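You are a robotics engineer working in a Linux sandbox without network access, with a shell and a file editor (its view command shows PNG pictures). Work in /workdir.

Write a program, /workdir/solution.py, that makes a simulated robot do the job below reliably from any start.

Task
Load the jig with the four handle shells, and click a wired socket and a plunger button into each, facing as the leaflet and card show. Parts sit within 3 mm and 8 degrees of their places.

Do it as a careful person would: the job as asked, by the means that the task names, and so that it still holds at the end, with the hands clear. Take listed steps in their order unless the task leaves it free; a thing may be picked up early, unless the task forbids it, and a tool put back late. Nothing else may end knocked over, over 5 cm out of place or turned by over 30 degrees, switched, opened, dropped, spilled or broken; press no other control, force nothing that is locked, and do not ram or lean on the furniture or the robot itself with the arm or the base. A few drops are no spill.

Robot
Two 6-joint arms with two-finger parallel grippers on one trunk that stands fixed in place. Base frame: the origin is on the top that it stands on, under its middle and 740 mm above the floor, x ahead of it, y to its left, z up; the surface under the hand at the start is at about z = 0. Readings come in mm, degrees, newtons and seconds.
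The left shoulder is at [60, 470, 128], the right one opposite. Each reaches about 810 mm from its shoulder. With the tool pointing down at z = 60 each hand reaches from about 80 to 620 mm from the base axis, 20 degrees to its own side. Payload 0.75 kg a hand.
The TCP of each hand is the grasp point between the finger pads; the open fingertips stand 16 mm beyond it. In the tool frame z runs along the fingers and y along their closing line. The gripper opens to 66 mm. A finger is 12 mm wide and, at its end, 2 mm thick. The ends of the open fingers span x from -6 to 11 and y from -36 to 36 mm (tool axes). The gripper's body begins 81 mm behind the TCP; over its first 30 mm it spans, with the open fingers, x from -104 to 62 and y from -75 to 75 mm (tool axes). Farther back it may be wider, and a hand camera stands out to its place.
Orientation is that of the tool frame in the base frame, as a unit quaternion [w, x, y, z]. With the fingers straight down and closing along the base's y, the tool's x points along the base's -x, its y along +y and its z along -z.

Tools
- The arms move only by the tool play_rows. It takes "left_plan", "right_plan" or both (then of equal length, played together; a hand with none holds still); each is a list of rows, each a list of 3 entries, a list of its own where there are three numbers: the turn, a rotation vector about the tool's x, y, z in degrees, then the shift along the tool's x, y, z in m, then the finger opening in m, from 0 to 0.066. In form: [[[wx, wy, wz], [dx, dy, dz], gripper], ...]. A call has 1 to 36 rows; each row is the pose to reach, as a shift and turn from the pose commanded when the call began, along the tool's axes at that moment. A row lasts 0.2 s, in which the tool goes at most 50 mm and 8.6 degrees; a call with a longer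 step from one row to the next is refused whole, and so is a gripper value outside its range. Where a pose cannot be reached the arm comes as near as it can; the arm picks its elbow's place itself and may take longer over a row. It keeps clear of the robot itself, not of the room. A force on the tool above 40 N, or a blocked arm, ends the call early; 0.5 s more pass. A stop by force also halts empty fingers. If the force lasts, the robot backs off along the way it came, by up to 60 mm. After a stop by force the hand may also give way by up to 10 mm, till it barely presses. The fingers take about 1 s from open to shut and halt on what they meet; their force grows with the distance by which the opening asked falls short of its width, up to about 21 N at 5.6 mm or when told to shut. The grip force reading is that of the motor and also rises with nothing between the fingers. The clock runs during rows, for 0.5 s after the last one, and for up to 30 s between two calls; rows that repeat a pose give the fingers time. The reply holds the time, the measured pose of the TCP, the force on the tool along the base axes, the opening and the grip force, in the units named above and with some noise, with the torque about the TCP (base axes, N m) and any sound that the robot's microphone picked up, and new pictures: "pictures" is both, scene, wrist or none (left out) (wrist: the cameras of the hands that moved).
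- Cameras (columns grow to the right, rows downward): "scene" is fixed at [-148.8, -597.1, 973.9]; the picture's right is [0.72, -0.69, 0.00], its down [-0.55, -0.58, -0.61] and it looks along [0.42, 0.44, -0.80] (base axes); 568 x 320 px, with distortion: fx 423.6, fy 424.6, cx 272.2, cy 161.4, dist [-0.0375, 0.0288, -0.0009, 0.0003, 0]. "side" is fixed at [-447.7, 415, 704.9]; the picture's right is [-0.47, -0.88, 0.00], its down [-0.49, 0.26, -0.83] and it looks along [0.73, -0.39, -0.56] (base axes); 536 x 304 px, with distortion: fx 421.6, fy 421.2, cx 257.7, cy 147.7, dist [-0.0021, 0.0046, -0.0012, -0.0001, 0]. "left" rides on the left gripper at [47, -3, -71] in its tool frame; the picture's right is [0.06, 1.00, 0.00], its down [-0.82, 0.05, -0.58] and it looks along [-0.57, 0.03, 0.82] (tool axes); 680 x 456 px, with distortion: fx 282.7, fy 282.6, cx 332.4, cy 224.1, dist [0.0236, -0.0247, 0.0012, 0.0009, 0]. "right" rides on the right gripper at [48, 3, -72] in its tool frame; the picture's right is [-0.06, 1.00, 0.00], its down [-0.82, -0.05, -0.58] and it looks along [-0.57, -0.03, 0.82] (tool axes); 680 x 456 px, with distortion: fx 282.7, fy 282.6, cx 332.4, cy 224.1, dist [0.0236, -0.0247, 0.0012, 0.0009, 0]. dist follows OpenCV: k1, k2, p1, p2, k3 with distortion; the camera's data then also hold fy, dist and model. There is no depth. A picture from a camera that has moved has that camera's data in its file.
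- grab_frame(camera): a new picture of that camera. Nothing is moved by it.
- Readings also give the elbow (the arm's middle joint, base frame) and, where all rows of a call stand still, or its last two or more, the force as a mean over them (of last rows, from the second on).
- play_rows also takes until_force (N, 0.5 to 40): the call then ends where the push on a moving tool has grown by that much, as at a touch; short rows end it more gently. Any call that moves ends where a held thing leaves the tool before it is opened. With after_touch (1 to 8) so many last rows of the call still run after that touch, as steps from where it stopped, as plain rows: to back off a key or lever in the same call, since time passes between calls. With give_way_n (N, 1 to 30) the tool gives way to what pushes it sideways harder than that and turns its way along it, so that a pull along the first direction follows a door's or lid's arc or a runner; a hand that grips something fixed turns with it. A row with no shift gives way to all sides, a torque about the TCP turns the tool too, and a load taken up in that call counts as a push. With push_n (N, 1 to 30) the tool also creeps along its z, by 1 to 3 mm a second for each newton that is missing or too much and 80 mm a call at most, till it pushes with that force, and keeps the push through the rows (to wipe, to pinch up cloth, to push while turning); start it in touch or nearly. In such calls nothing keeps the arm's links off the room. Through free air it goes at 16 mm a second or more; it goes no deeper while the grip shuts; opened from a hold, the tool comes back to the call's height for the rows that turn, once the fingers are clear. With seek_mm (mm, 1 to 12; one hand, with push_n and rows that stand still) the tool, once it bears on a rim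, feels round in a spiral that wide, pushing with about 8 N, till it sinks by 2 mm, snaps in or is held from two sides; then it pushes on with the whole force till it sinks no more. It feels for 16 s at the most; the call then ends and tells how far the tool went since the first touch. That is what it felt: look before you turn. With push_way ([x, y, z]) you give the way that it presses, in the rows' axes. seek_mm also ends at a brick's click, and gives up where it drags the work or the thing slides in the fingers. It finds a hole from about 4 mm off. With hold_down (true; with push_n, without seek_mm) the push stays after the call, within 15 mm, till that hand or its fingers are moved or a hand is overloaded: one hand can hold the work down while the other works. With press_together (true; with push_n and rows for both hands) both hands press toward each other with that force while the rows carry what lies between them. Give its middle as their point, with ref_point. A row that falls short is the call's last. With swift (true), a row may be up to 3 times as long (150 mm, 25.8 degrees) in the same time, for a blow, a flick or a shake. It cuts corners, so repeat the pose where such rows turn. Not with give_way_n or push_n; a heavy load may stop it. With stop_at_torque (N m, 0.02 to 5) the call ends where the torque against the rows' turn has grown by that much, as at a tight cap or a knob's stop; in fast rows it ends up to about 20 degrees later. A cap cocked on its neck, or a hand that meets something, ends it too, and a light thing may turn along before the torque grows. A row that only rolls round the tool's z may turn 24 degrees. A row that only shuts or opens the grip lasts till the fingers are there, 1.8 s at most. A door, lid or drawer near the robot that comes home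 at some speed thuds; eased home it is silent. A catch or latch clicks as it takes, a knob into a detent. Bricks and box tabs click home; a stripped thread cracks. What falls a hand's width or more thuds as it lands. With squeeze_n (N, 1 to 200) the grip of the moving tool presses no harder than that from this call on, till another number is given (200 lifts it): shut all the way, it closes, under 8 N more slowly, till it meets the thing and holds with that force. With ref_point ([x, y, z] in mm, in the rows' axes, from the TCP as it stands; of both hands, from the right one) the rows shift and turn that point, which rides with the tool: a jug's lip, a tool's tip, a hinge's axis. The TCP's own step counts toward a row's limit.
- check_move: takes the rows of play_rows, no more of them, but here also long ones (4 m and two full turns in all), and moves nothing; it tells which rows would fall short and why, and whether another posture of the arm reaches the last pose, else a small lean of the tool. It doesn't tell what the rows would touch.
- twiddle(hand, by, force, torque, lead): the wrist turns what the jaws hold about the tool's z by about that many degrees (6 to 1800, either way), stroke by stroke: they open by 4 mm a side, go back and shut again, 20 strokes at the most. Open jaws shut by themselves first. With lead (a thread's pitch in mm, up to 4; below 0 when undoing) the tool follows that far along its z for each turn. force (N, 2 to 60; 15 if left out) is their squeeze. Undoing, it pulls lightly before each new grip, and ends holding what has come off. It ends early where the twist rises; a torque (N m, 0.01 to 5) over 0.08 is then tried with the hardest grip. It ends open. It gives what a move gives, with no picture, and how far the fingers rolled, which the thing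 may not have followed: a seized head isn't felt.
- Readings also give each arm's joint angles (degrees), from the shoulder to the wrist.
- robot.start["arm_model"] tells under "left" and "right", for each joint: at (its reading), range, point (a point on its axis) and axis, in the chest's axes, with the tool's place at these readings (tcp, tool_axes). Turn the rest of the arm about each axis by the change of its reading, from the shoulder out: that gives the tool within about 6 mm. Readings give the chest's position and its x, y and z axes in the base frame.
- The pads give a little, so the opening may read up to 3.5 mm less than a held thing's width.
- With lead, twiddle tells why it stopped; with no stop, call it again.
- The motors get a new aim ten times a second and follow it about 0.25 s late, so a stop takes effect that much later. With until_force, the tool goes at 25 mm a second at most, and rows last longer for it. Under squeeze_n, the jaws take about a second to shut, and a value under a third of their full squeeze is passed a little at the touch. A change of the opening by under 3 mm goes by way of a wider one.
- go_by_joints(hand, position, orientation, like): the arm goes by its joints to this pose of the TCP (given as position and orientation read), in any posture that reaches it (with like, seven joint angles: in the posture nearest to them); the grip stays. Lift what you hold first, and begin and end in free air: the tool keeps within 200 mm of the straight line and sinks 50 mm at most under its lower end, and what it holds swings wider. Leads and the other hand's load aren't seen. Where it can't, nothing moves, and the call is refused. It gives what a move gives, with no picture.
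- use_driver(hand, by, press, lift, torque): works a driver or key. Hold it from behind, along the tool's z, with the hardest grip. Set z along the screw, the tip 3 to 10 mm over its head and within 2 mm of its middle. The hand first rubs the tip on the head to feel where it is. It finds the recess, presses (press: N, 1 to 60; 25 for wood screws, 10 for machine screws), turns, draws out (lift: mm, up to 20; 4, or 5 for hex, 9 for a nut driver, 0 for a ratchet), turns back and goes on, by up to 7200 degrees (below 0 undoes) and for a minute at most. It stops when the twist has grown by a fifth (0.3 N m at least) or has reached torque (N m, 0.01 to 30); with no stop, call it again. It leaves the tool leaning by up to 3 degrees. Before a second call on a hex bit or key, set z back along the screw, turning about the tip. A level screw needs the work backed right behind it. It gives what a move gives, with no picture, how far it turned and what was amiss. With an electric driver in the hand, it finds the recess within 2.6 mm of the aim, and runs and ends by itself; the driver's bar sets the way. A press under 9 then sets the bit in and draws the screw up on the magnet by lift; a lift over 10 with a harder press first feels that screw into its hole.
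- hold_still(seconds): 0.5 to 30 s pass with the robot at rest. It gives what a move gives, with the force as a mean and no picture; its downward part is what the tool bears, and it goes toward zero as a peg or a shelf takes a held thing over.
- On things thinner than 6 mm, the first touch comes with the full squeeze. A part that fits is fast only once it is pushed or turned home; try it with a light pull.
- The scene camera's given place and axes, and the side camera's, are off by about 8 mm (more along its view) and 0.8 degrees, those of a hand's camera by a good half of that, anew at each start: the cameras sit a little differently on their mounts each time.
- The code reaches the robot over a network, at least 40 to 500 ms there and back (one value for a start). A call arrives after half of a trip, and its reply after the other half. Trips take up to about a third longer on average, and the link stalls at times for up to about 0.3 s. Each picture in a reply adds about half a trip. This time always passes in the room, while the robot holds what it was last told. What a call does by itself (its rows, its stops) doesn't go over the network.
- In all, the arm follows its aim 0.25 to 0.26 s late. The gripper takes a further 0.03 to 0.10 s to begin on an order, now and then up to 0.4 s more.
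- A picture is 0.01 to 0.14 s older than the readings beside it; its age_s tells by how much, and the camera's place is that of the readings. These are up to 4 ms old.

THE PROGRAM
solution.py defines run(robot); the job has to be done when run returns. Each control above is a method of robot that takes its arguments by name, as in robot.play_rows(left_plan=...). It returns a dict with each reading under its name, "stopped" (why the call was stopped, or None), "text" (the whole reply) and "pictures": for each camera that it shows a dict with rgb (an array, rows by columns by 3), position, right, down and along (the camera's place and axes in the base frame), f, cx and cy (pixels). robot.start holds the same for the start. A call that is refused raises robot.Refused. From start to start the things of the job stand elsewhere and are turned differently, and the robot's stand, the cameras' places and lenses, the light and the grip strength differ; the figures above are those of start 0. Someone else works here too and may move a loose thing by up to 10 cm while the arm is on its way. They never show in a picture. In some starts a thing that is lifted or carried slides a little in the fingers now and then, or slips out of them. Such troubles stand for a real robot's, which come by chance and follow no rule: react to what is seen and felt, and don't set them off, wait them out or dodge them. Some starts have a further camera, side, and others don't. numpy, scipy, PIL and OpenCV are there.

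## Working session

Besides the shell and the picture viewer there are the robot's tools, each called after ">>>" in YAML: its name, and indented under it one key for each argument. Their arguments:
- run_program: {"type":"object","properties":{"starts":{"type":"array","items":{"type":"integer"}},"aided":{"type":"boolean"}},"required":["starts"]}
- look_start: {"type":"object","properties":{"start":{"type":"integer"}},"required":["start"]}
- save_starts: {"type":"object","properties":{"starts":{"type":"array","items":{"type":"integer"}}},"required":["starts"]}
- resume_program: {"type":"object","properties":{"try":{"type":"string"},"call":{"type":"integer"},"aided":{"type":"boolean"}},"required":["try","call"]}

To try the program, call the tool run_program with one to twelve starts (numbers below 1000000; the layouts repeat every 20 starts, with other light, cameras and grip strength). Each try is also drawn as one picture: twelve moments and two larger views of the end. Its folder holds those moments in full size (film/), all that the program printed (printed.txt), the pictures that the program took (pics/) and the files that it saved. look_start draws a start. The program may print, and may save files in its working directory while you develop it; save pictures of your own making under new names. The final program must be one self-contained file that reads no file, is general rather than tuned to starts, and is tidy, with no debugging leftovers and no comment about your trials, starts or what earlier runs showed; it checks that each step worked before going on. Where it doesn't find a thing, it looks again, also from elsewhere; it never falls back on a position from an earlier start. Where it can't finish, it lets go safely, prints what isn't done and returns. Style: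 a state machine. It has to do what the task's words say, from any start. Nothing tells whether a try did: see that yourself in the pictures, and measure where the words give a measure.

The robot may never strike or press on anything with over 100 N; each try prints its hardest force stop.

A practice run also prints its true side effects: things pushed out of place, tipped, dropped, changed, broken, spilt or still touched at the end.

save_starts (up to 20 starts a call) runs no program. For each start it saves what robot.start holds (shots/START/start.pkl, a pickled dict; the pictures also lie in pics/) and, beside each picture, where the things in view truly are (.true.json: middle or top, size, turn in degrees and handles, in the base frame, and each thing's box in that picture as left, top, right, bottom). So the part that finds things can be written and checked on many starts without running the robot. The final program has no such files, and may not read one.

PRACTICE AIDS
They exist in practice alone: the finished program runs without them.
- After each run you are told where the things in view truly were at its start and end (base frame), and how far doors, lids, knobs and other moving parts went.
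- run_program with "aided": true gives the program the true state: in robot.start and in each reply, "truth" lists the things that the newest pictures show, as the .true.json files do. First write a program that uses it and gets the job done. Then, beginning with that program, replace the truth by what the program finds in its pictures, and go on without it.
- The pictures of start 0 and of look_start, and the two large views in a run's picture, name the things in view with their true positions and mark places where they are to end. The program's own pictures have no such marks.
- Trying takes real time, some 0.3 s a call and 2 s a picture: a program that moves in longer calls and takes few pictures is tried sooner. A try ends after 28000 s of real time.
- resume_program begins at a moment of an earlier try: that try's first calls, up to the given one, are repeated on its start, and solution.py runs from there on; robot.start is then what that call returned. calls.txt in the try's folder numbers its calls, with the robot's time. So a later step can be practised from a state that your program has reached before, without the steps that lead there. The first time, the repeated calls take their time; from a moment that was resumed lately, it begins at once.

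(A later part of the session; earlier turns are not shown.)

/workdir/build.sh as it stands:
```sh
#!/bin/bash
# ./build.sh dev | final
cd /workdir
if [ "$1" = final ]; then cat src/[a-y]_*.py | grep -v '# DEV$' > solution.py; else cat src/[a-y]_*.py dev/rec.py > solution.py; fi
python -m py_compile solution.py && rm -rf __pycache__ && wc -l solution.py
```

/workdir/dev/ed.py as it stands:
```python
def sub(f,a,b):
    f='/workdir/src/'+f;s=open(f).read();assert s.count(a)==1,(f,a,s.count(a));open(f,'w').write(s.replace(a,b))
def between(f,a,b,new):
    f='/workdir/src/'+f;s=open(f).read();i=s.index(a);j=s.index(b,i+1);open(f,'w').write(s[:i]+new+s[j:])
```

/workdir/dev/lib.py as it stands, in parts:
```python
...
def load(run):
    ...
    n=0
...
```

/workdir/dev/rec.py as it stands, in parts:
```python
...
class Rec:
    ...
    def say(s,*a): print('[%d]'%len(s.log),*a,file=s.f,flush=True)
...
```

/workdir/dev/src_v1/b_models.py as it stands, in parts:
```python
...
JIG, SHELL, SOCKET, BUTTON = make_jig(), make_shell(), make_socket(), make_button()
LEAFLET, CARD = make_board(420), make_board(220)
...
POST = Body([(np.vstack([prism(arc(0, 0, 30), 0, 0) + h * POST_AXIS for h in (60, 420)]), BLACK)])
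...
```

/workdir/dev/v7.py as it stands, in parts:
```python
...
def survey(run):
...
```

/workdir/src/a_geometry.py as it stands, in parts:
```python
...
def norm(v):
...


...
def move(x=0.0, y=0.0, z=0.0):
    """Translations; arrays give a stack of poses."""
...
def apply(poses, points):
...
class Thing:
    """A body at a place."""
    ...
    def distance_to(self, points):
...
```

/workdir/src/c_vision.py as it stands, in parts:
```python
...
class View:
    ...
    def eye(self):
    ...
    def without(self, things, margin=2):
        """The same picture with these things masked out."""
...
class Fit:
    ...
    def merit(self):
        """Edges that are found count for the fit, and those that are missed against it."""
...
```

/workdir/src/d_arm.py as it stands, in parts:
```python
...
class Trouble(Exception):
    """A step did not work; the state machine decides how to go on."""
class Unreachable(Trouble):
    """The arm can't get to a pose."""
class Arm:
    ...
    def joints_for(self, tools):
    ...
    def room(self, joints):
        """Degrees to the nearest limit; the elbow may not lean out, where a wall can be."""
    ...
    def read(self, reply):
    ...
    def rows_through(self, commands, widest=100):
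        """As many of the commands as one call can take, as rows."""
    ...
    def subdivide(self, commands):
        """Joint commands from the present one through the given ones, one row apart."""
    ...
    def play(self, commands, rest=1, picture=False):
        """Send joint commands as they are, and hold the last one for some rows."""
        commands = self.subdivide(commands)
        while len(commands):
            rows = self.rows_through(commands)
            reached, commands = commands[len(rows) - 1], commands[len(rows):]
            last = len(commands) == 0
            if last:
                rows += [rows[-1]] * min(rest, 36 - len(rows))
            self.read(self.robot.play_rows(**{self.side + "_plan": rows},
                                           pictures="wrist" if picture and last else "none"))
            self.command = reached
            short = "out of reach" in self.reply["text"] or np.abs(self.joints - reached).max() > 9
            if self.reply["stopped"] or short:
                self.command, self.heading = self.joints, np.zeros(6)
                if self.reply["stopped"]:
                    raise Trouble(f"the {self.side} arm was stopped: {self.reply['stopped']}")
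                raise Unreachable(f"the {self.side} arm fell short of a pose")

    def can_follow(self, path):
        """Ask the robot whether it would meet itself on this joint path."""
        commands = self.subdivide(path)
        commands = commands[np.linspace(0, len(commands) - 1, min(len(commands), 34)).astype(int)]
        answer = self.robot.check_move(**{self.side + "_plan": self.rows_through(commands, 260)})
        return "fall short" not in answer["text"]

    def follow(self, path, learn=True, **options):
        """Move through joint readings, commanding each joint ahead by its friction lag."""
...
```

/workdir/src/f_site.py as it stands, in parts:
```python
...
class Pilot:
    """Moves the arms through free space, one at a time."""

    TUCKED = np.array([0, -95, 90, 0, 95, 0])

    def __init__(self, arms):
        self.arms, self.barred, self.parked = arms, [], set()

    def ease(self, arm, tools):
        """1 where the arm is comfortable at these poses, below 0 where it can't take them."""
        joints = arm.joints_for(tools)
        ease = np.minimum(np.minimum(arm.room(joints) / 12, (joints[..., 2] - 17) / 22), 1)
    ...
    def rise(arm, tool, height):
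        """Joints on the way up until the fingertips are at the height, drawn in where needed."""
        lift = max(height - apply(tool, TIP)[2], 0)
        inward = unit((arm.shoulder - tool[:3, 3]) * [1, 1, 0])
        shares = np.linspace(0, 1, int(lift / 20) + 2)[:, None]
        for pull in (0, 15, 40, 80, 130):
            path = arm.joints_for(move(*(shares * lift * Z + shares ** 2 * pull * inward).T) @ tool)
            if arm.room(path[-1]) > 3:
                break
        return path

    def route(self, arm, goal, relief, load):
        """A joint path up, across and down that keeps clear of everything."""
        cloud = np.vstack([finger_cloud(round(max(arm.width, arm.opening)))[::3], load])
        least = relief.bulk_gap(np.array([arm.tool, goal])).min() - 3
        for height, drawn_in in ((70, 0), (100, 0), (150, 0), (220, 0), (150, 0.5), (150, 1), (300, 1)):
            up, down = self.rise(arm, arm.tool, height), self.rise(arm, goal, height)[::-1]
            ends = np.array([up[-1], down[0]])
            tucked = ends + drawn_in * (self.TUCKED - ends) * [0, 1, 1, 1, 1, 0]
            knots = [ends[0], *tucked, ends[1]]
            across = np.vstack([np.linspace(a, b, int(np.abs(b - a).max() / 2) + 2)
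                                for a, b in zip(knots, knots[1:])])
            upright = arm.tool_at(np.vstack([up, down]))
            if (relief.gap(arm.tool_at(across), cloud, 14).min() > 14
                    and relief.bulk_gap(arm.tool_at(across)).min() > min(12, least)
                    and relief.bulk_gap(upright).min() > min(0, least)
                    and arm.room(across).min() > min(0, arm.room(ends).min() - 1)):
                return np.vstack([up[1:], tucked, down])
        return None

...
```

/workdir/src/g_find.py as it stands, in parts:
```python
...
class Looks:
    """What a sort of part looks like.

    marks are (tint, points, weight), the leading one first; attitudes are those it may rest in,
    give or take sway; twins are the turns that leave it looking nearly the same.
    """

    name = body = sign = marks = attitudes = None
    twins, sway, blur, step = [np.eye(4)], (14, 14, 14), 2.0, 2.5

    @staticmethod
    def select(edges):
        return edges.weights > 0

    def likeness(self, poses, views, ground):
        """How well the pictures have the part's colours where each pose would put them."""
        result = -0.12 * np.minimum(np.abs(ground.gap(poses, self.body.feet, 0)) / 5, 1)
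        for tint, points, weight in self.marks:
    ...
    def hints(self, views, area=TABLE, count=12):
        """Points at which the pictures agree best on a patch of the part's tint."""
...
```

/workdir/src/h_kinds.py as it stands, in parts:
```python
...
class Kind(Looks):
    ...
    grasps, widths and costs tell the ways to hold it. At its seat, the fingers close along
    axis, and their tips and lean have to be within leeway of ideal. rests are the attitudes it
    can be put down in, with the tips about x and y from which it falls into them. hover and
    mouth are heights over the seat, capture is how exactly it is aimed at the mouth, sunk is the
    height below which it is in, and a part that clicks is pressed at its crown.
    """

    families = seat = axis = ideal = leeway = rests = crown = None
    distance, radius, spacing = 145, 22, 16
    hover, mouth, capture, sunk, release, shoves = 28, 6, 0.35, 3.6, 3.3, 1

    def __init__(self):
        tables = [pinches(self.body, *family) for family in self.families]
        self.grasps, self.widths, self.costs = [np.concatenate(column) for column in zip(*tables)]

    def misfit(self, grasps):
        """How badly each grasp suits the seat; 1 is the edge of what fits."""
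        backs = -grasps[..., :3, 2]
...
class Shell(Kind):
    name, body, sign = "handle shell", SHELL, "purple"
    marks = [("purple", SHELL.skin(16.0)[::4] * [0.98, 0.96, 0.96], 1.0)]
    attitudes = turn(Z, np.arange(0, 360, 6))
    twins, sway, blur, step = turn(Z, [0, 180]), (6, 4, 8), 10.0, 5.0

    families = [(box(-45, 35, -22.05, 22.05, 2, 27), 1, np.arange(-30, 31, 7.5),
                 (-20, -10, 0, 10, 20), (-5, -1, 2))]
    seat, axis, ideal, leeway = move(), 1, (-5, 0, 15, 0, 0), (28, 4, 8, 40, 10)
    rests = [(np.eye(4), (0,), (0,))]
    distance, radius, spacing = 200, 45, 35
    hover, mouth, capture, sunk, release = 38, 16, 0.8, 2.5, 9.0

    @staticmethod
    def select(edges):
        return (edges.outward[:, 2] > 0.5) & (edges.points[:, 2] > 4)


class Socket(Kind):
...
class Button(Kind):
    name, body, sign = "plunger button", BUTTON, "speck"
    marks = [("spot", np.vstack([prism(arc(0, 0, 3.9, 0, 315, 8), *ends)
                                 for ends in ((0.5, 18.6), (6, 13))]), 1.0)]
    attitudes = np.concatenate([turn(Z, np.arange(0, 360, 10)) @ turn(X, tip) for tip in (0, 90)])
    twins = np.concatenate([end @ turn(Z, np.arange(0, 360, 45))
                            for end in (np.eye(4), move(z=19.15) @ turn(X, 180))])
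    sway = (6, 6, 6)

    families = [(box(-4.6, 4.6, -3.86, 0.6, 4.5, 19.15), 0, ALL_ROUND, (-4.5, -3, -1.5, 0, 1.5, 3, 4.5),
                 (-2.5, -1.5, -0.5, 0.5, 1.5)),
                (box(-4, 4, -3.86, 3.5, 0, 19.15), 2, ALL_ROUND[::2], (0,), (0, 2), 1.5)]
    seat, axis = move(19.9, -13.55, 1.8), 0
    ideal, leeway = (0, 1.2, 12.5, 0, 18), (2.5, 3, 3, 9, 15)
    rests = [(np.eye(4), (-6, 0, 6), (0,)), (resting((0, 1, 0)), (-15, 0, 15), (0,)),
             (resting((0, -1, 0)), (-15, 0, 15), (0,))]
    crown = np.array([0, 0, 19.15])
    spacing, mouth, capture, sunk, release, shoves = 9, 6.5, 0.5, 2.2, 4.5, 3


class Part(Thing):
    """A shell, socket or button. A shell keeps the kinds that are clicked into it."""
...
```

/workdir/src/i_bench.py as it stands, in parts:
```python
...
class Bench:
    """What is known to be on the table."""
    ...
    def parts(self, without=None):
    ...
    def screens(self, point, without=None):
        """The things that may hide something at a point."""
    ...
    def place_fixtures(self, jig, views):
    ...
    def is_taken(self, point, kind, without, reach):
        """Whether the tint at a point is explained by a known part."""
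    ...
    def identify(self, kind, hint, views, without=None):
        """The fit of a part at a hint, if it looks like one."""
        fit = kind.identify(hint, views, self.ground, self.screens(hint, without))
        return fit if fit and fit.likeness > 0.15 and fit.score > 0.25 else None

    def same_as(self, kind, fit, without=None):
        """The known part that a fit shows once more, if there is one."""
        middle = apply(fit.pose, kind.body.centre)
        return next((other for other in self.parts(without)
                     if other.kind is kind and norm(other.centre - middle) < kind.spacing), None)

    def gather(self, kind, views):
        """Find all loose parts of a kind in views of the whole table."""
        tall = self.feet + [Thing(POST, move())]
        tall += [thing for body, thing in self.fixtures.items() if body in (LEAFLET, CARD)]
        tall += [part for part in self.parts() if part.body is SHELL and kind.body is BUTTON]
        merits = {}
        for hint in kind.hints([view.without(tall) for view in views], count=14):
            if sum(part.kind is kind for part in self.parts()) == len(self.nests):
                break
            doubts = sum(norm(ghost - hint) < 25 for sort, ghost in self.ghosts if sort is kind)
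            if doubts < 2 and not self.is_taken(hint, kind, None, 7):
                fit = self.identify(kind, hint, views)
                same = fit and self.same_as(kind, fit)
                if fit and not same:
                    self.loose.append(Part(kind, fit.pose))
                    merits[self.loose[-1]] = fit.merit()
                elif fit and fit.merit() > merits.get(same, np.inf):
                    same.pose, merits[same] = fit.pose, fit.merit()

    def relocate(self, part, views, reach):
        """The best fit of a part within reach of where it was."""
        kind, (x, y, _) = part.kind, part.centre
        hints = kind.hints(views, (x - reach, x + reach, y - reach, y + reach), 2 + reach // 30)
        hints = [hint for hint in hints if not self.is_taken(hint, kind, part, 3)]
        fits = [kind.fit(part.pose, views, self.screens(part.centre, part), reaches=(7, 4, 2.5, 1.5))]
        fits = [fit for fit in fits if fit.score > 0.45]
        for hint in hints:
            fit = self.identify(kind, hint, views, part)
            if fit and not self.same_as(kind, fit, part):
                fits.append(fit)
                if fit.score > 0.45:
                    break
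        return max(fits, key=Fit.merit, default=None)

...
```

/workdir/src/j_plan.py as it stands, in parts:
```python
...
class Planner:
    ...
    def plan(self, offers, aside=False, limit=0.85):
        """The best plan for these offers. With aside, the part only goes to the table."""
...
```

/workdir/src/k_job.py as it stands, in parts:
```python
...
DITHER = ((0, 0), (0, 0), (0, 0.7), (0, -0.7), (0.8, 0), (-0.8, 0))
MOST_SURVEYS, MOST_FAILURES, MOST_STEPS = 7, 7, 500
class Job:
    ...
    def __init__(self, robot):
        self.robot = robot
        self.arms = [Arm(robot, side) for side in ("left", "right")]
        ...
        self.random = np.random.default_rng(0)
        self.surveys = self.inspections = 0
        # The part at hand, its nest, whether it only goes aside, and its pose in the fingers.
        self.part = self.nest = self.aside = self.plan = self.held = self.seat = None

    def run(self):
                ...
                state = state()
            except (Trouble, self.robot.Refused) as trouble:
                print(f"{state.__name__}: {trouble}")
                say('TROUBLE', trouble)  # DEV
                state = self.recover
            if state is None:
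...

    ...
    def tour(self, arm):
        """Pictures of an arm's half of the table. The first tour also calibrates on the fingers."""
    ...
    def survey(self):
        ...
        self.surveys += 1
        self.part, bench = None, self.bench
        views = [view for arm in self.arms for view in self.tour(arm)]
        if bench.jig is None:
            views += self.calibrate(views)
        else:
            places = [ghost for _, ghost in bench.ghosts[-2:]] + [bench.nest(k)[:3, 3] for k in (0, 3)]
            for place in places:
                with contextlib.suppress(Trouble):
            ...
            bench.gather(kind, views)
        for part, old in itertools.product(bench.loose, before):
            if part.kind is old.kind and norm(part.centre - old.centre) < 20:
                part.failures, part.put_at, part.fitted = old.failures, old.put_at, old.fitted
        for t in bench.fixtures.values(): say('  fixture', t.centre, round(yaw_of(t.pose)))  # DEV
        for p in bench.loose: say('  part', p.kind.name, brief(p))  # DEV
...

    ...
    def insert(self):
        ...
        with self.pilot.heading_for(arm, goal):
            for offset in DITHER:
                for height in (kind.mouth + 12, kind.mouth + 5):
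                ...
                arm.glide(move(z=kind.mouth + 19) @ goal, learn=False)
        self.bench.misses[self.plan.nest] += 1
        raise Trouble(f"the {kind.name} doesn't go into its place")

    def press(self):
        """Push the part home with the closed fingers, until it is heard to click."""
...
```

```bash
cd /workdir/dev; cat > p2.py <<'E'
from v7 import *
for run in sys.argv[1:]:
    arms,rig,S,C,T=survey(run);b=Bench(arms);b.place_fixtures(rig.jig,S);K=[Shell(),Socket(),Button()]
    for kind in K:
        tall = b.feet + [Thing(POST, move())]+[thing for body, thing in b.fixtures.items() if body in (LEAFLET, CARD)]+[part for part in b.parts() if part.body is SHELL and kind.body is BUTTON]
        out=[];t=time.time()
        for hint in kind.hints([v.without(tall) for v in S],count=12):
            if b.is_taken(hint,kind,None,7): continue
            f=kind.identify(hint,S,b.ground,b.screens(hint))
            if not f: continue
            c=apply(f.pose,kind.body.centre);d=min(norm(np.subtract(u['centre'],c)[:2]) for u in T if u['name']==kind.name)
            ds=min([p.distance_to(c) for p in b.loose if p.kind is not kind],default=99)
            ok=d<(25 if kind.body is not BUTTON else 6);same=b.same_as(kind,f)
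            out.append('%s%s s%.2f l%.2f n%d d%.0f'%('T' if ok else 'f','=' if same else '',f.score,f.likeness,f.count,ds))
            if ok and not same: b.loose.append(Part(kind,f.pose))
        print(run[-2:],kind.name[-6:],' | '.join(out),'%.0fs'%(time.time()-t))
E
(python p2.py 012_start23 012_start25 > a.txt &  python p2.py 012_start27 012_start39 > b.txt; wait); cat a.txt b.txt
```

```text
23  shell T s0.62 l0.61 n716 d99 | T s0.55 l0.54 n549 d99 | T s0.62 l0.73 n693 d99 | T s0.57 l0.58 n583 d99 | f s0.19 l-0.02 n315 d99 | f s0.12 l-0.15 n342 d99 | f s0.12 l-0.22 n621 d99 | f s0.17 l-0.18 n669 d99 | f s0.15 l-0.24 n581 d99 | f s0.13 l-0.27 n612 d99 | f s0.16 l-0.21 n612 d99 | f s0.00 l-0.10 n0 d99 16s
23 socket T s0.64 l0.68 n384 d222 | T s0.61 l0.47 n373 d244 | T s0.62 l0.47 n403 d361 | T= s0.34 l0.27 n342 d249 | T s0.57 l0.09 n383 d444 | T s0.26 l-0.06 n329 d253 | T= s0.32 l-0.02 n196 d244 | T= s0.22 l-0.26 n338 d266 | T s0.18 l-0.14 n194 d230 9s
23 button T s0.65 l0.47 n141 d20 | T s0.69 l0.48 n149 d53 | T s0.67 l0.30 n171 d55 | f s0.40 l0.04 n117 d2 | T s0.66 l0.27 n171 d74 | f s0.48 l-0.08 n58 d1 | f s0.41 l0.11 n106 d4 | f s0.79 l0.37 n35 d34 | f s0.69 l0.53 n30 d42 | f s0.65 l0.48 n99 d47 | f s0.31 l-0.19 n95 d5 | f s0.48 l0.02 n123 d5 22s
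25  shell T s0.64 l0.50 n616 d99 | T s0.70 l0.53 n554 d99 | T s0.54 l0.53 n655 d99 | T s0.60 l0.57 n572 d99 | f s0.12 l-0.15 n574 d99 | f s0.17 l-0.09 n717 d99 | f s0.10 l-0.17 n590 d99 | f s0.09 l-0.17 n609 d99 | f s0.15 l-0.12 n695 d99 | f s0.00 l-0.00 n0 d99 | f s0.17 l-0.19 n40 d99 | f s0.12 l-0.10 n132 d99 13s
25 socket T s0.57 l0.78 n380 d309 | T s0.69 l0.65 n413 d181 | T s0.64 l0.69 n388 d163 | T s0.64 l0.73 n365 d196 | f s0.12 l-0.01 n337 d387 | f s0.11 l0.09 n335 d49 | f s0.13 l-0.02 n288 d135 | f s0.18 l-0.07 n389 d42 8s
25 button T s0.68 l0.42 n139 d72 | T s0.70 l0.36 n149 d62 | T s0.64 l0.50 n147 d83 | T s0.70 l0.45 n164 d28 | f s0.39 l0.18 n108 d4 | f s0.21 l0.88 n118 d10 | f s0.49 l0.12 n71 d7 | f s0.44 l-0.03 n117 d1 | f s0.44 l0.07 n70 d8 | f s0.26 l0.84 n88 d6 | f s0.36 l0.06 n133 d5 | f s0.39 l0.05 n115 d5 20s
27  shell T s0.48 l0.39 n617 d99 | T s0.42 l0.29 n493 d99 | T s0.49 l0.43 n629 d99 | T s0.46 l0.47 n565 d99 | f s0.12 l-0.14 n655 d99 | f s0.14 l-0.19 n569 d99 | f s0.16 l-0.21 n649 d99 | f s0.19 l-0.15 n670 d99 | f s0.17 l-0.18 n512 d99 | f s0.12 l-0.13 n781 d99 | f s0.23 l-0.24 n446 d99 | f s0.16 l-0.15 n629 d99 16s
27 socket T s0.64 l0.69 n392 d168 | T s0.61 l0.53 n393 d214 | T s0.59 l0.53 n432 d98 | T s0.61 l0.42 n381 d295 | f s0.00 l0.11 n0 d172 | T s0.34 l0.26 n154 d182 | T s0.40 l0.11 n30 d177 | T s0.25 l0.14 n386 d176 8s
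27 button f s0.87 l0.79 n144 d24 | T s0.67 l0.33 n171 d134 | f s0.62 l0.36 n146 d51 | f s0.36 l0.13 n71 d8 | f s0.41 l0.05 n74 d5 | f s0.43 l-0.06 n112 d1 | f s0.71 l0.33 n164 d50 | f s0.41 l0.07 n118 d1 | f s0.38 l-0.14 n114 d1 | f s0.37 l-0.17 n111 d4 | f s0.34 l-0.02 n113 d4 22s
39  shell T s0.55 l0.64 n590 d99 | T s0.59 l0.69 n751 d99 | T s0.28 l0.36 n255 d99 | T s0.59 l0.64 n520 d99 | f s0.14 l-0.16 n582 d99 | f s0.11 l-0.13 n358 d99 | f s0.11 l-0.13 n370 d99 | f s0.01 l-0.11 n143 d99 | f s0.00 l-0.00 n0 d99 | f s0.17 l-0.22 n458 d99 | f s0.21 l0.07 n180 d99 | f s0.12 l-0.23 n273 d99 13s
39 socket T s0.64 l0.73 n446 d135 | T s0.63 l0.70 n432 d248 | T s0.65 l0.34 n314 d373 | T s0.62 l0.23 n271 d493 | T s0.25 l0.07 n275 d383 | f s0.30 l-0.13 n434 d225 | f s0.27 l-0.12 n250 d485 | f s0.39 l-0.12 n5 d280 | T s0.18 l-0.27 n373 d230 8s
39 button f s0.73 l0.29 n139 d51 | f s0.64 l0.34 n160 d179 | f s0.87 l0.86 n158 d18 | f s0.87 l0.85 n158 d18 | f s0.80 l0.54 n149 d74 | f s0.40 l0.04 n146 d3 | f s0.39 l-0.13 n78 d4 | f s0.44 l0.03 n83 d1 | f s0.43 l-0.24 n40 d7 | f s0.45 l-0.09 n150 d166 | f s0.30 l-0.21 n112 d11 18s
```

```bash
cd /workdir/dev; python - <<'E'
from ed import *
sub('i_bench.py',"return fit if fit and fit.likeness > 0.15 and fit.score > 0.25 else None",
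"return fit if fit and fit.score > kind.least and fit.likeness > max(0.6 - fit.score, 0.03) else None")
between('i_bench.py','        merits = {}\n','    def relocate','''        merits, wanted = {}, len(self.nests) - sum(part.kind is kind for part in self.parts())
        for hint in kind.hints([view.without(tall) for view in views], count=14):
            if sum(merit > 40 for merit in merits.values()) >= wanted:
                break
            doubts = sum(norm(ghost - hint) < 25 for sort, ghost in self.ghosts if sort is kind)
            if doubts < 2 and not self.is_taken(hint, kind, None, 7):
                fit = self.identify(kind, hint, views)
                same = fit and self.same_as(kind, fit)
                if fit and not same:
                    self.loose.append(Part(kind, fit.pose))
                    merits[self.loose[-1]] = fit.merit()
                elif fit and fit.merit() > merits.get(same, np.inf):
                    same.pose, merits[same] = fit.pose, fit.merit()
        for part in sorted(merits, key=merits.get, reverse=True)[wanted:]:
            self.loose.remove(part)

    def lacks(self, kind):
        return sum(part.kind is kind for part in self.parts()) < len(self.nests)

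''')
sub('g_find.py',"""    twins, sway, blur, step = [np.eye(4)], (14, 14, 14), 2.0, 2.5
""","""    twins, sway, blur, step, least = [np.eye(4)], (14, 14, 14), 2.0, 2.5, 0.25
""")
sub('g_find.py',"leave it looking nearly the same.\n","leave it looking nearly the same; least is the\n    lowest score of a fit that is believed.\n")
sub('h_kinds.py',"    sway = (6, 6, 6)\n","    sway, least = (6, 6, 6), 0.48\n")
between('k_job.py','        for part, old in itertools.product(bench.loose, before):','        for t in bench.fixtures','''        for old in before:
            part = bench.same_as(old.kind, old.centre)
            if part in bench.loose:
                part.failures, part.put_at, part.fitted = old.failures, old.put_at, old.fitted
            elif bench.lacks(old.kind):
                bench.loose.append(old)
''')
between('i_bench.py','    def same_as','    def gather','''    def same_as(self, kind, middle, without=None):
        """The known part of a kind that has its middle there, if there is one."""
        return next((other for other in self.parts(without)
                     if other.kind is kind and norm(other.centre - middle) < kind.spacing), None)

''')
sub('i_bench.py',"same = fit and self.same_as(kind, fit)","same = fit and self.same_as(kind, apply(fit.pose, kind.body.centre))")
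sub('i_bench.py',"not self.same_as(kind, fit, part)","not self.same_as(kind, apply(fit.pose, kind.body.centre), part)")
sub('k_job.py','''        if bench.jig is None:
            return self.survey if self.surveys < MOST_SURVEYS else None
''','''        if bench.jig is None:
            return self.survey if self.surveys < MOST_SURVEYS else None
        if self.surveys < (MOST_SURVEYS if self.doubtful else 2 * any(map(bench.lacks, self.kinds))):
            return self.survey
''')
sub('k_job.py','''        self.part, bench = None, self.bench
        views = [view for arm in self.arms for view in self.tour(arm)]
''','''        self.part, self.doubtful, bench = None, False, self.bench
        views = [view for arm in self.arms for view in self.tour(arm)]
        if len(views) < 4:
            raise Trouble("the table can't be looked at")
''')
sub('k_job.py',"        self.surveys = self.inspections = 0\n","        self.surveys = self.inspections = 0\n        self.doubtful = False\n")
sub('k_job.py','''        self.bench.misses[self.plan.nest] += 1
''','''        self.bench.misses[self.plan.nest] += 1
        self.bench.ghosts.append((None, self.seat[:3, 3]))
        self.doubtful = kind.crown is None
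''')
sub('k_job.py',"for offset in DITHER:","for offset in DITHER[:kind.attempts]:")
sub('h_kinds.py',"    distance, radius, spacing = 145, 22, 16\n","    distance, radius, spacing, attempts = 145, 22, 16, 6\n")
sub('h_kinds.py',"    distance, radius, spacing = 200, 45, 35\n","    distance, radius, spacing, attempts = 200, 45, 35, 2\n")
# free way
between('f_site.py','        for pull in (0, 15, 40, 80, 130):','    def route','''        paths = [arm.joints_for(move(*(shares * lift * Z + shares ** 2 * pull * inward).T) @ tool)
                 for pull in (0, 15, -15, 40, -40, 80, -80, 130)]
        return max(paths, key=lambda path: min(arm.room(path[1:]).min(), 3))

''')
sub('f_site.py','''                    and arm.room(across).min() > min(0, arm.room(ends).min() - 1)):''','''                    and arm.room(np.vstack([up, across, down])).min() > tightest):''')
sub('f_site.py','''        for height, drawn_in in''','''        tightest = min(arm.room(arm.joints), 0) - 2
        for height, drawn_in in''')
sub('f_site.py',"TUCKED = np.array([0, -95, 90, 0, 95, 0])","TUCKED = np.array([0, -88, 85, 0, 93, 0])")
between('d_arm.py','''        commands = self.subdivide(commands)
        while len(commands):''','    def can_follow','''        commands = self.subdivide(commands)
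        while len(commands):
            rows = self.rows_through(commands)
            sent, commands = np.vstack([self.command, commands[:len(rows)]]), commands[len(rows):]
            last = len(commands) == 0
            self.send(rows + [rows[-1]] * min(rest * last, 36 - len(rows)), picture and last)
            self.command, stopped = sent[-1], self.reply["stopped"]
            if stopped or "out of reach" in self.reply["text"] or np.abs(self.joints - sent[-1]).max() > 9:
                self.back_off(sent)
                raise Unreachable(f"the {self.side} arm didn't get to a pose: {stopped or 'it fell short'}")

    def send(self, rows, picture=False):
        self.read(self.robot.play_rows(**{self.side + "_plan": rows}, pictures="wrist" if picture else "none"))

    def back_off(self, sent):
        """After a stop, go back a little along the commands that were sent."""
        self.command, self.heading = self.joints, np.zeros(6)
        reached = np.abs(sent - self.joints).max(1).argmin()
        if reached > 0:
            commands = self.subdivide(sent[max(reached - 3, 0):reached][::-1])
            rows = self.rows_through(commands)
            self.send(rows)
            self.command = self.joints if self.reply["stopped"] else commands[len(rows) - 1]

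''')
E
grep -n "stopped\|TROUBLE" ../runs/013_start41/dev.txt | head; grep -n -i "blocked" ../runs/013_start41/calls.txt | head -3; sed -n 1,3p ../runs/013_start41/calls.txt | cut -c1-300
```

```text
112:[263] TROUBLE the handle shell doesn't go into its place
222:[471] TROUBLE the left arm was stopped: stopped in row 6 (left hand): the arm was blocked (upper arm on something outside); the commanded pose is now the measured one
226:[473] TROUBLE the left arm was stopped: stopped in row 2 (left hand): the arm was blocked (upper arm on something outside); the commanded pose is now the measured one
230:[475] TROUBLE the left arm was stopped: stopped in row 2 (left hand): the arm was blocked (upper arm on something outside); the commanded pose is now the measured one
234:[477] TROUBLE the left arm was stopped: stopped in row 2 (left hand): the arm was blocked (upper arm on something outside); the commanded pose is now the measured one
238:[479] TROUBLE the left arm was stopped: stopped in row 2 (left hand): the arm was blocked (upper arm on something outside); the commanded pose is now the measured one
242:[481] TROUBLE the left arm was stopped: stopped in row 2 (left hand): the arm was blocked (upper arm on something outside); the commanded pose is now the measured one
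246:[483] TROUBLE the left arm was stopped: stopped in row 2 (left hand): the arm was blocked (upper arm on something outside); the commanded pose is now the measured one
250:[488] TROUBLE the left arm was stopped: stopped in row 2 (left hand): the arm was blocked (upper arm on something outside); the commanded pose is now the measured one
1 0.3 s check_move
2 2.7 s play_rows
3 2.8 s check_move
```

```bash
cd /workdir/dev; python - <<'E'
from ed import *
sub('k_job.py','''            except (Trouble, self.robot.Refused) as trouble:
                print(f"{state.__name__}: {trouble}")
                say('TROUBLE', trouble)  # DEV
''','''            except Exception as trouble:
                print(f"{state.__name__}: {trouble}")
                say('TROUBLE', trouble, '' if isinstance(trouble, Trouble) else traceback.format_exc())  # DEV
''')
E
cd ..; ./build.sh dev; cd dev; timeout 300 python p1.py 012_start23 | cut -c1-150 | head -12
```

```text
2197 solution.py
012_start23 jig [319.51  57.07] 0 4 12 19s
handle [182.6 147.5  12.6] y-33 up [ 0. -0.  1.] crowds False nest 0
     left cost 0.4 w 44.1/53.6 tip [-5.3  0.  15.5] back [-0.26 -0.    0.97] camx [1.  0.  0.3] slant 15/15 -> nest 0 [320.  -50.9  23.5] y0 up [0. 0.
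handle [402.1 211.9  20.7] y-27 up [-0.15 -0.07  0.99] crowds False nest 1
     left cost 0.1 w 44.1/53.6 tip [-5.   0.  15.5] back [-0. -0.  1.] camx [-1.  0. -0.] slant 10/0 -> nest 1 [319.7  21.1  23.5] y0 up [0. 0. 1.] ea
handle [579.9 377.2  15.9] y-77 up [-0.   -0.02  1.  ] crowds False nest 2
     left cost 0.1 w 44.1/53.6 tip [-5.   0.  15.5] back [-0. -0.  1.] camx [-1.  0. -0.] slant 1/0 -> nest 2 [319.5  93.1  23.5] y0 up [0. 0. 1.] eas
handle [275.8 387.5  23.2] y2 up [ 0.   -0.02  1.  ] crowds False nest 3
     left cost 0.1 w 44.1/53.6 tip [-4.9  0.  15.5] back [ 0.13 -0.    0.99] camx [-1.   0.   0.1] slant 7/8 -> nest 3 [319.2 165.1  23.5] y0 up [0. 0
wired  [ 496.  -270.1   15.9] y-19 up [-1.   -0.01  0.03] crowds False nest 0
     right cost 19.9 w 12.1/21.6 tip [-0.3  0.  10.1] back [-0.97 -0.   -0.26] camx [-0.3  0.   1. ] slant 17/7 -> nest None [ 401.7 -336.9   17.1] y1
     right cost 7.7 w 4.5/14.0 tip [-27.7  13.   14.8] back [-0.87 -0.    0.5 ] camx [-0.5  0.  -0.9] slant 30/47 -> nest None [ 356.8 -337.    12.9] 
```

>>> run_program:
  starts: [41,40,45,48]

```text
start 41: the program ran to its end; ended at 2254 s after 1426 calls; force stops 0; side effects: none; picture: runs/016_start41/film.png
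truly, at the start (base frame, mm): handle shell middle [129.0, 26.0, 14.0], turned 150.0 degrees; handle shell middle [175.0, 291.0, 24.0], turned -86.0 degrees; handle shell middle [280.0, 287.0, 24.0], turned -94.0 degrees; handle shell middle [475.0, 22.0, 14.0], turned 119.0 degrees; wired socket middle [442.0, -190.0, 2.0], turned 65.0 degrees; plunger button middle [329.0, -121.0, 20.0], turned -94.0 degrees; wired socket middle [229.0, -55.0, 2.0], turned -96.0 degrees; plunger button middle [411.0, -363.0, 10.0], turned -1.0 degrees; wired socket middle [148.0, -190.0, 2.0], turned -24.0 degrees; plunger button middle [336.0, -92.0, 20.0], turned 62.0 degrees; wired socket middle [454.0, -249.0, 2.0], turned 95.0 degrees; plunger button middle [386.0, -334.0, 10.0], turned 97.0 degrees; long parts block middle [233.0, -267.0, 14.0], turned -113.0 degrees; narrow foam tray middle [246.0, 293.0, 8.0], turned -96.0 degrees; detail card middle [666.0, -297.0, 133.0], turned -90.0 degrees; leaflet middle [644.0, 83.0, 133.0], turned -88.0 degrees
truly, at the end (base frame, mm): handle shell middle [317.0, -31.0, 24.0], turned 0.0 degrees; handle shell middle [318.0, 113.0, 24.0], turned 0.0 degrees; handle shell middle [317.0, 41.0, 24.0], turned 0.0 degrees; handle shell middle [317.0, -102.0, 24.0], turned 0.0 degrees; wired socket middle [327.0, 46.0, 20.0], turned -3.0 degrees; plunger button middle [337.0, 100.0, 21.0], turned 2.0 degrees; wired socket middle [327.0, 118.0, 20.0], turned -1.0 degrees; plunger button middle [337.0, -116.0, 21.0], turned 0.0 degrees; wired socket middle [326.0, -25.0, 20.0], turned -2.0 degrees; plunger button middle [337.0, 27.0, 21.0], turned 2.0 degrees; wired socket middle [327.0, -97.0, 20.0], turned -3.0 degrees; plunger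 button middle [337.0, -45.0, 21.0], turned 1.0 degrees; narrow foam tray middle [246.0, 293.0, 8.0], turned -96.0 degrees; long parts block middle [233.0, -267.0, 14.0], turned -113.0 degrees; detail card middle [666.0, -297.0, 133.0], turned -90.0 degrees
pick: the left arm has no free way to a pose
press: the wired socket doesn't click
press: the wired socket doesn't click
pick: there is no way to handle a wired socket where it is
pick: there is no way to handle a wired socket where it is
pick: there is no way to handle a wired socket where it is
pick: there is no way to handle a wired socket where it is
pick: there is no way to handle a wired socket where it is
pick: there is no way to handle a wired socket where it is
Not done: nest 1 has no wired socket

start 40: the program ran to its end; ended at 3644 s after 1920 calls; force stops 2, the hardest at 40 N; side effects: none; picture: runs/016_start40/film.png
truly, at the start (base frame, mm): handle shell middle [99.0, 61.0, 14.0], turned -104.0 degrees; handle shell middle [571.0, 277.0, 14.0], turned 103.0 degrees; handle shell middle [311.0, 87.0, 25.0], turned -86.0 degrees; handle shell middle [457.0, 235.0, 24.0], turned -97.0 degrees; wired socket middle [457.0, -234.0, 2.0], turned 178.0 degrees; plunger button middle [235.0, -405.0, 10.0], turned -175.0 degrees; wired socket middle [232.0, 4.0, 7.0], turned -146.0 degrees; plunger button middle [476.0, -279.0, 10.0], turned 30.0 degrees; wired socket middle [179.0, -119.0, 2.0], turned -41.0 degrees; plunger button middle [441.0, -426.0, 10.0], turned 8.0 degrees; plunger button middle [322.0, -49.0, 20.0], turned 132.0 degrees; narrow foam tray middle [355.0, 239.0, 8.0], turned -93.0 degrees; long parts block middle [225.0, -332.0, 14.0], turned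 -73.0 degrees; leaflet middle [640.0, -41.0, 133.0], turned -86.0 degrees; detail card middle [597.0, -458.0, 133.0], turned -78.0 degrees
truly, at the end (base frame, mm): handle shell middle [318.0, -80.0, 24.0], turned 0.0 degrees; handle shell middle [316.0, 63.0, 24.0], turned 0.0 degrees; handle shell middle [318.0, -152.0, 24.0], turned 0.0 degrees; handle shell middle [318.0, -9.0, 24.0], turned 0.0 degrees; wired socket middle [327.0, -147.0, 20.0], turned -3.0 degrees; plunger button middle [338.0, -166.0, 21.0], turned 0.0 degrees; wired socket middle [325.0, 66.0, 20.0], turned 2.0 degrees; plunger button middle [338.0, -23.0, 21.0], turned -5.0 degrees; wired socket middle [327.0, -76.0, 20.0], turned -1.0 degrees; plunger button middle [337.0, -94.0, 21.0], turned -1.0 degrees; wired socket middle [327.0, -5.0, 20.0], turned 0.0 degrees; plunger button middle [336.0, 49.0, 21.0], turned 0.0 degrees; long parts block middle [225.0, -332.0, 14.0], turned -73.0 degrees; detail card middle [597.0, -458.0, 133.0], turned -78.0 degrees; narrow foam tray middle [355.0, 239.0, 8.0], turned -93.0 degrees
pick: the fingers don't get around the plunger button
insert: a pose is out of the right arm's reach
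pick: there is no way to handle a plunger button where it is
pick: there is no way to handle a plunger button where it is
pick: there is no way to handle a plunger button where it is
pick: there is no way to handle a plunger button where it is
pick: there is no way to handle a plunger button where it is
pick: there is no way to handle a plunger button where it is
pick: there is no way to handle a plunger button where it is
pick: the fingers don't get around the plunger button
pick: there is no way to handle a plunger button where it is
pick: the fingers don't get around the plunger button
pick: there is no way to handle a plunger button where it is
pick: the fingers don't get around the plunger button
pick: there is no way to handle a plunger button where it is
insert: the right arm didn't get to a pose: stopped in row 2 (right hand): the force on the tool passed its limit at 40 N (the readings are from after the stop); the commanded pose is now the measured one
pick: the plunger button is not where it was
pick: the fingers don't get around the plunger button
pick: the fingers don't get around the plunger button
pick: there is no way to handle a plunger button where it is
pick: there is no way to handle a plunger button where it is
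pick: there is no way to handle a plunger button where it is
pick: there is no way to handle a plunger button where it is
insert: the left arm didn't get to a pose: stopped in row 2 (left hand): the force on the tool passed its limit at 40 N (the readings are from after the stop); the commanded pose is now the measured one
pick: there is no way to handle a plunger button where it is
pick: there is no way to handle a plunger button where it is
pick: there is no way to handle a plunger button where it is
pick: there is no way to handle a plunger button where it is
Not done: nest 3 has no plunger button

start 45: the program ran to its end; ended at 3430 s after 1990 calls; force stops 7, the hardest at 47 N; side effects: none; picture: runs/016_start45/film.png
truly, at the start (base frame, mm): handle shell middle [231.0, 257.0, 24.0], turned -170.0 degrees; handle shell middle [158.0, 34.0, 19.0], turned 63.0 degrees; handle shell middle [336.0, 285.0, 24.0], turned 96.0 degrees; handle shell middle [394.0, 73.0, 14.0], turned 171.0 degrees; wired socket middle [405.0, -115.0, 2.0], turned -122.0 degrees; wired socket middle [122.0, -216.0, 2.0], turned -2.0 degrees; wired socket middle [275.0, -158.0, 12.0], turned -179.0 degrees; plunger button middle [366.0, -7.0, 10.0], turned -136.0 degrees; wired socket middle [249.0, -317.0, 9.0], turned -72.0 degrees; narrow foam tray middle [234.0, 262.0, 8.0], turned -83.0 degrees; leaflet middle [581.0, -48.0, 133.0], turned -93.0 degrees; long parts block middle [340.0, -340.0, 14.0], turned -124.0 degrees; detail card middle [589.0, -421.0, 133.0], turned -92.0 degrees
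truly, at the end (base frame, mm): handle shell middle [268.0, -8.0, 24.0], turned 0.0 degrees; handle shell middle [267.0, -153.0, 24.0], turned 0.0 degrees; handle shell middle [268.0, 63.0, 24.0], turned 0.0 degrees; handle shell middle [268.0, -82.0, 24.0], turned 0.0 degrees; wired socket middle [277.0, 66.0, 20.0], turned 0.0 degrees; plunger button middle [287.0, -166.0, 21.0], turned 0.0 degrees; wired socket middle [274.0, -152.0, 18.0], turned 1.0 degrees; plunger button middle [287.0, 49.0, 21.0], turned 1.0 degrees; plunger button middle [288.0, -95.0, 21.0], turned 0.0 degrees; wired socket middle [284.0, -148.0, 24.0], turned -16.0 degrees; long parts block middle [340.0, -340.0, 14.0], turned -125.0 degrees; detail card middle [589.0, -421.0, 133.0], turned -92.0 degrees; narrow foam tray middle [234.0, 262.0, 8.0], turned -83.0 degrees
press: the wired socket doesn't click
insert: the right arm didn't get to a pose: stopped in row 2 (right hand): the force on the tool passed its limit at 40 N (the readings are from after the stop); the commanded pose is now the measured one
insert: the left arm didn't get to a pose: stopped in row 2 (left hand): the force on the tool passed its limit at 40 N (the readings are from after the stop); the commanded pose is now the measured one
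insert: the right arm didn't get to a pose: stopped in row 2 (right hand): the force on the tool passed its limit at 40 N (the readings are from after the stop); the commanded pose is now the measured one
insert: the left arm didn't get to a pose: stopped in row 2 (left hand): the force on the tool passed its limit at 40 N (the readings are from after the stop); the commanded pose is now the measured one
press: the wired socket doesn't click
insert: the right arm didn't get to a pose: stopped in row 2 (right hand): the force on the tool passed its limit at 42 N (the readings are from after the stop); the commanded pose is now the measured one
press: the right arm didn't get to a pose: stopped in row 2 (right hand): the force on the tool passed its limit at 45 N (the readings are from after the stop); the commanded pose is now the measured one
pick: the fingers don't get around the wired socket
press: the right arm didn't get to a pose: stopped in row 2 (right hand): the force on the tool passed its limit at 47 N (the readings are from after the stop); the commanded pose is now the measured one
pick: the fingers don't get around the plunger button
Not done: nest 1 has no wired socket; nest 2 has no wired socket; nest 3 has no wired socket; nest 4 has no wired socket

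start 48: the program ran to its end; ended at 2568 s after 1558 calls; force stops 0; side effects: none; picture: runs/016_start48/film.png
truly, at the start (base frame, mm): handle shell middle [212.0, 217.0, 24.0], turned -82.0 degrees; handle shell middle [394.0, 105.0, 14.0], turned -160.0 degrees; handle shell middle [59.0, 183.0, 14.0], turned -1.0 degrees; handle shell middle [425.0, 335.0, 14.0], turned -179.0 degrees; wired socket middle [221.0, -386.0, 2.0], turned -51.0 degrees; plunger button middle [244.0, -25.0, 20.0], turned 178.0 degrees; wired socket middle [400.0, -216.0, 2.0], turned 157.0 degrees; wired socket middle [329.0, -130.0, 7.0], turned -25.0 degrees; plunger button middle [312.0, -65.0, 20.0], turned 149.0 degrees; wired socket middle [246.0, -188.0, 12.0], turned -89.0 degrees; plunger button middle [226.0, -64.0, 20.0], turned -162.0 degrees; narrow foam tray middle [313.0, 226.0, 8.0], turned -86.0 degrees; leaflet middle [596.0, -30.0, 133.0], turned -85.0 degrees; long parts block middle [282.0, -304.0, 14.0], turned -93.0 degrees; detail card middle [541.0, -423.0, 133.0], turned -78.0 degrees
truly, at the end (base frame, mm): handle shell middle [267.0, -9.0, 24.0], turned 0.0 degrees; handle shell middle [268.0, -152.0, 24.0], turned 0.0 degrees; handle shell middle [266.0, -81.0, 24.0], turned 0.0 degrees; handle shell middle [267.0, 63.0, 24.0], turned 0.0 degrees; wired socket middle [276.0, -76.0, 20.0], turned -1.0 degrees; plunger button middle [287.0, -23.0, 21.0], turned -1.0 degrees; wired socket middle [277.0, -5.0, 20.0], turned 0.0 degrees; plunger button middle [288.0, -166.0, 21.0], turned 0.0 degrees; wired socket middle [276.0, 68.0, 20.0], turned -3.0 degrees; plunger button middle [287.0, 49.0, 21.0], turned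 1.0 degrees; wired socket middle [279.0, 4.0, 31.0], turned -6.0 degrees; plunger button middle [286.0, -94.0, 21.0], turned 1.0 degrees; detail card middle [541.0, -423.0, 133.0], turned -78.0 degrees; long parts block middle [282.0, -304.0, 14.0], turned -93.0 degrees; narrow foam tray middle [310.0, 234.0, 8.0], turned -88.0 degrees
press: the wired socket doesn't click
pick: the right arm has no free way to a pose
insert: the plunger button has slid too far in the fingers
Not done: nest 1 has no wired socket
```

```bash
cd /workdir; grep -n "== \(insert\|press\|clicked\)\|   end\|TROUBLE" runs/016_start41/dev.txt | cut -c1-110 | awk -F: '{print $2}' | grep -v "handle shell" | head -70
```

```text
[203]    end [-1.06 -0.1   0.36] 0
[245]    end [ 0.32  0.52 -0.15] 0
[289]    end [0.89 0.93 0.7 ] 0
[337]    end [-0.79 -1.16  1.92] 0
[351] TROUBLE the left arm has no free way to a pose 
[385]    end [-0.68  0.67 -0.53] 0
[421] == insert wired socket 3 left
[437]    end [-0.33 -1.44  0.57] 0
[439] == press wired socket 3 left
[446] == clicked wired socket 3 left
[472] == insert wired socket 2 right
[488]    end [1.13 0.46 1.69] 0
[490] == press wired socket 2 right
[528] TROUBLE the wired socket doesn't click 
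[603] == insert wired socket 2 left
[619]    end [ 0.93 -0.36  1.62] 0
[621] == press wired socket 2 left
[632] == clicked wired socket 2 left
[662] == insert wired socket 1 right
[678]    end [-0.59  0.43  0.36] 1
[680] == clicked wired socket 1 right
[708] == insert wired socket 0 right
[724]    end [-0.87 -0.72  2.01] 0
[726] == press wired socket 0 right
[764] TROUBLE the wired socket doesn't click 
[773] TROUBLE there is no way to handle a wired socket where it is 
[780] TROUBLE there is no way to handle a wired socket where it is 
[788] TROUBLE there is no way to handle a wired socket where it is 
[796] TROUBLE there is no way to handle a wired socket where it is 
[804] TROUBLE there is no way to handle a wired socket where it is 
[812] TROUBLE there is no way to handle a wired socket where it is 
[1213] == insert plunger button 3 left
[1230]    end [ 0.52 -2.26  0.34] 1
[1232] == clicked plunger button 3 left
[1261] == insert plunger button 2 left
[1277]    end [ 1.58 -2.8   2.84] 0
[1295]    end [0.57 0.02 1.32] 0
[1297] == press plunger button 2 left
[1304] == clicked plunger button 2 left
[1336] == insert plunger button 1 right
[1354]    end [0.71 1.42 0.16] 1
[1356] == clicked plunger button 1 right
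[1388] == insert plunger button 0 right
[1405]    end [0.05 0.01 0.97] 1
[1407] == clicked plunger button 0 right
```

```bash
cd /workdir; sed -n '/^\[708\] == insert/,/^\[773\]/p' runs/016_start41/dev.txt | cut -c1-150; cd dev; python - <<'E'
import pickle,collections
for r in ('41','40','45','48'):
    s,log,_=pickle.load(open(f'../runs/016_start{r}/log.pkl','rb'))
    print(r,[(i+1,str(x[2].get('heard'))[:22]) for i,x in enumerate(log) if isinstance(x[2],dict) and x[2].get('heard')])
E
```

```text
[708] == insert wired socket 0 right
[709]   held 0.58 0.58 n 112 w 10.8 [-0.04  0.32  0.13 -0.74 -0.73 -0.3 ] tip [-0.39 -0.5   6.68]
[709]   jig 0.60 n 243 [-0.07  0.53 -0.24  0.07  0.05  0.04]
[709]   shell 0.60 n 236 [ 0.21  0.39 -0.   -0.01  0.01  0.  ]
[712]   held 0.65 0.65 n 107 w 10.8 [-0.08 -0.05  0.02  0.25  0.19  0.25] tip [-0.34 -0.42  6.67]
[712]   jig 0.55 n 265 [-0.14  0.24 -0.29  0.06  0.04  0.02]
[712]   shell 0.57 n 221 [ 0.2   0.39  0.02 -0.01  0.01 -0.03]
[720]    at [-0.46 -1.61  4.59] 0
[721]    at [-0.55 -1.36  4.7 ] 0
[722]    at [-0.87 -1.02  2.51] 0
[723]    at [-0.98 -0.87  2.1 ] 0
[724]    end [-0.87 -0.72  2.01] 0
[726] == press wired socket 0 right
[735]    press [ 0.43  1.19 15.06] 0
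[736]    press [ 0.77  1.61 14.86] 0
[737]    press [ 0.92  2.67 15.08] 0
[738]    press [ 1.32  3.84 14.91] 0
[739]    press [ 1.77  4.8  15.13] 0
[745]    press [ 0.23  1.72 15.33] 0
[746]    press [ 0.36  2.68 15.05] 0
[747]    press [ 0.38  2.77 15.05] 0
[748]    press [ 0.7   3.2  15.06] 0
[749]    press [ 0.99  4.28 15.09] 0
[758]    press [ 1.09  0.3  15.39] 0
[759]    press [ 1.11  0.86 15.01] 0
[760]    press [ 1.06  1.91 14.83] 0
[761]    press [ 1.28  2.38 14.85] 0
[762]    press [ 1.58  2.76 14.78] 0
[764] TROUBLE the wired socket doesn't click 
[764] == recover wired socket 0 right
[765] == choose wired socket 0 right
[765] == look wired socket 0 None
[773]   look [326.9 -96.5  19.3] y3 up [ 0.08 -0.06  1.  ] score 0.59 n 353 moved [ 1.12  1.17 -0.56 -3.36 -5.43  2.38]
41 [(445, 'snap'), (631, 'snap'), (678, 'snap'), (679, 'pop'), (1230, 'snap'), (1302, 'snap'), (1354, 'snap'), (1405, 'snap')]
40 [(385, 'snap'), (461, 'snap'), (537, 'snap'), (589, 'snap'), (655, 'snap'), (1217, 'snap'), (1444, 'snap'), (1718, 'snap')]
45 [(1828, 'snap'), (1874, 'snap'), (1933, 'snap'), (1972, 'snap')]
48 [(540, 'snap'), (771, 'snap'), (906, 'snap'), (1354, 'snap'), (1400, 'snap'), (1446, 'snap'), (1537, 'snap')]
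```

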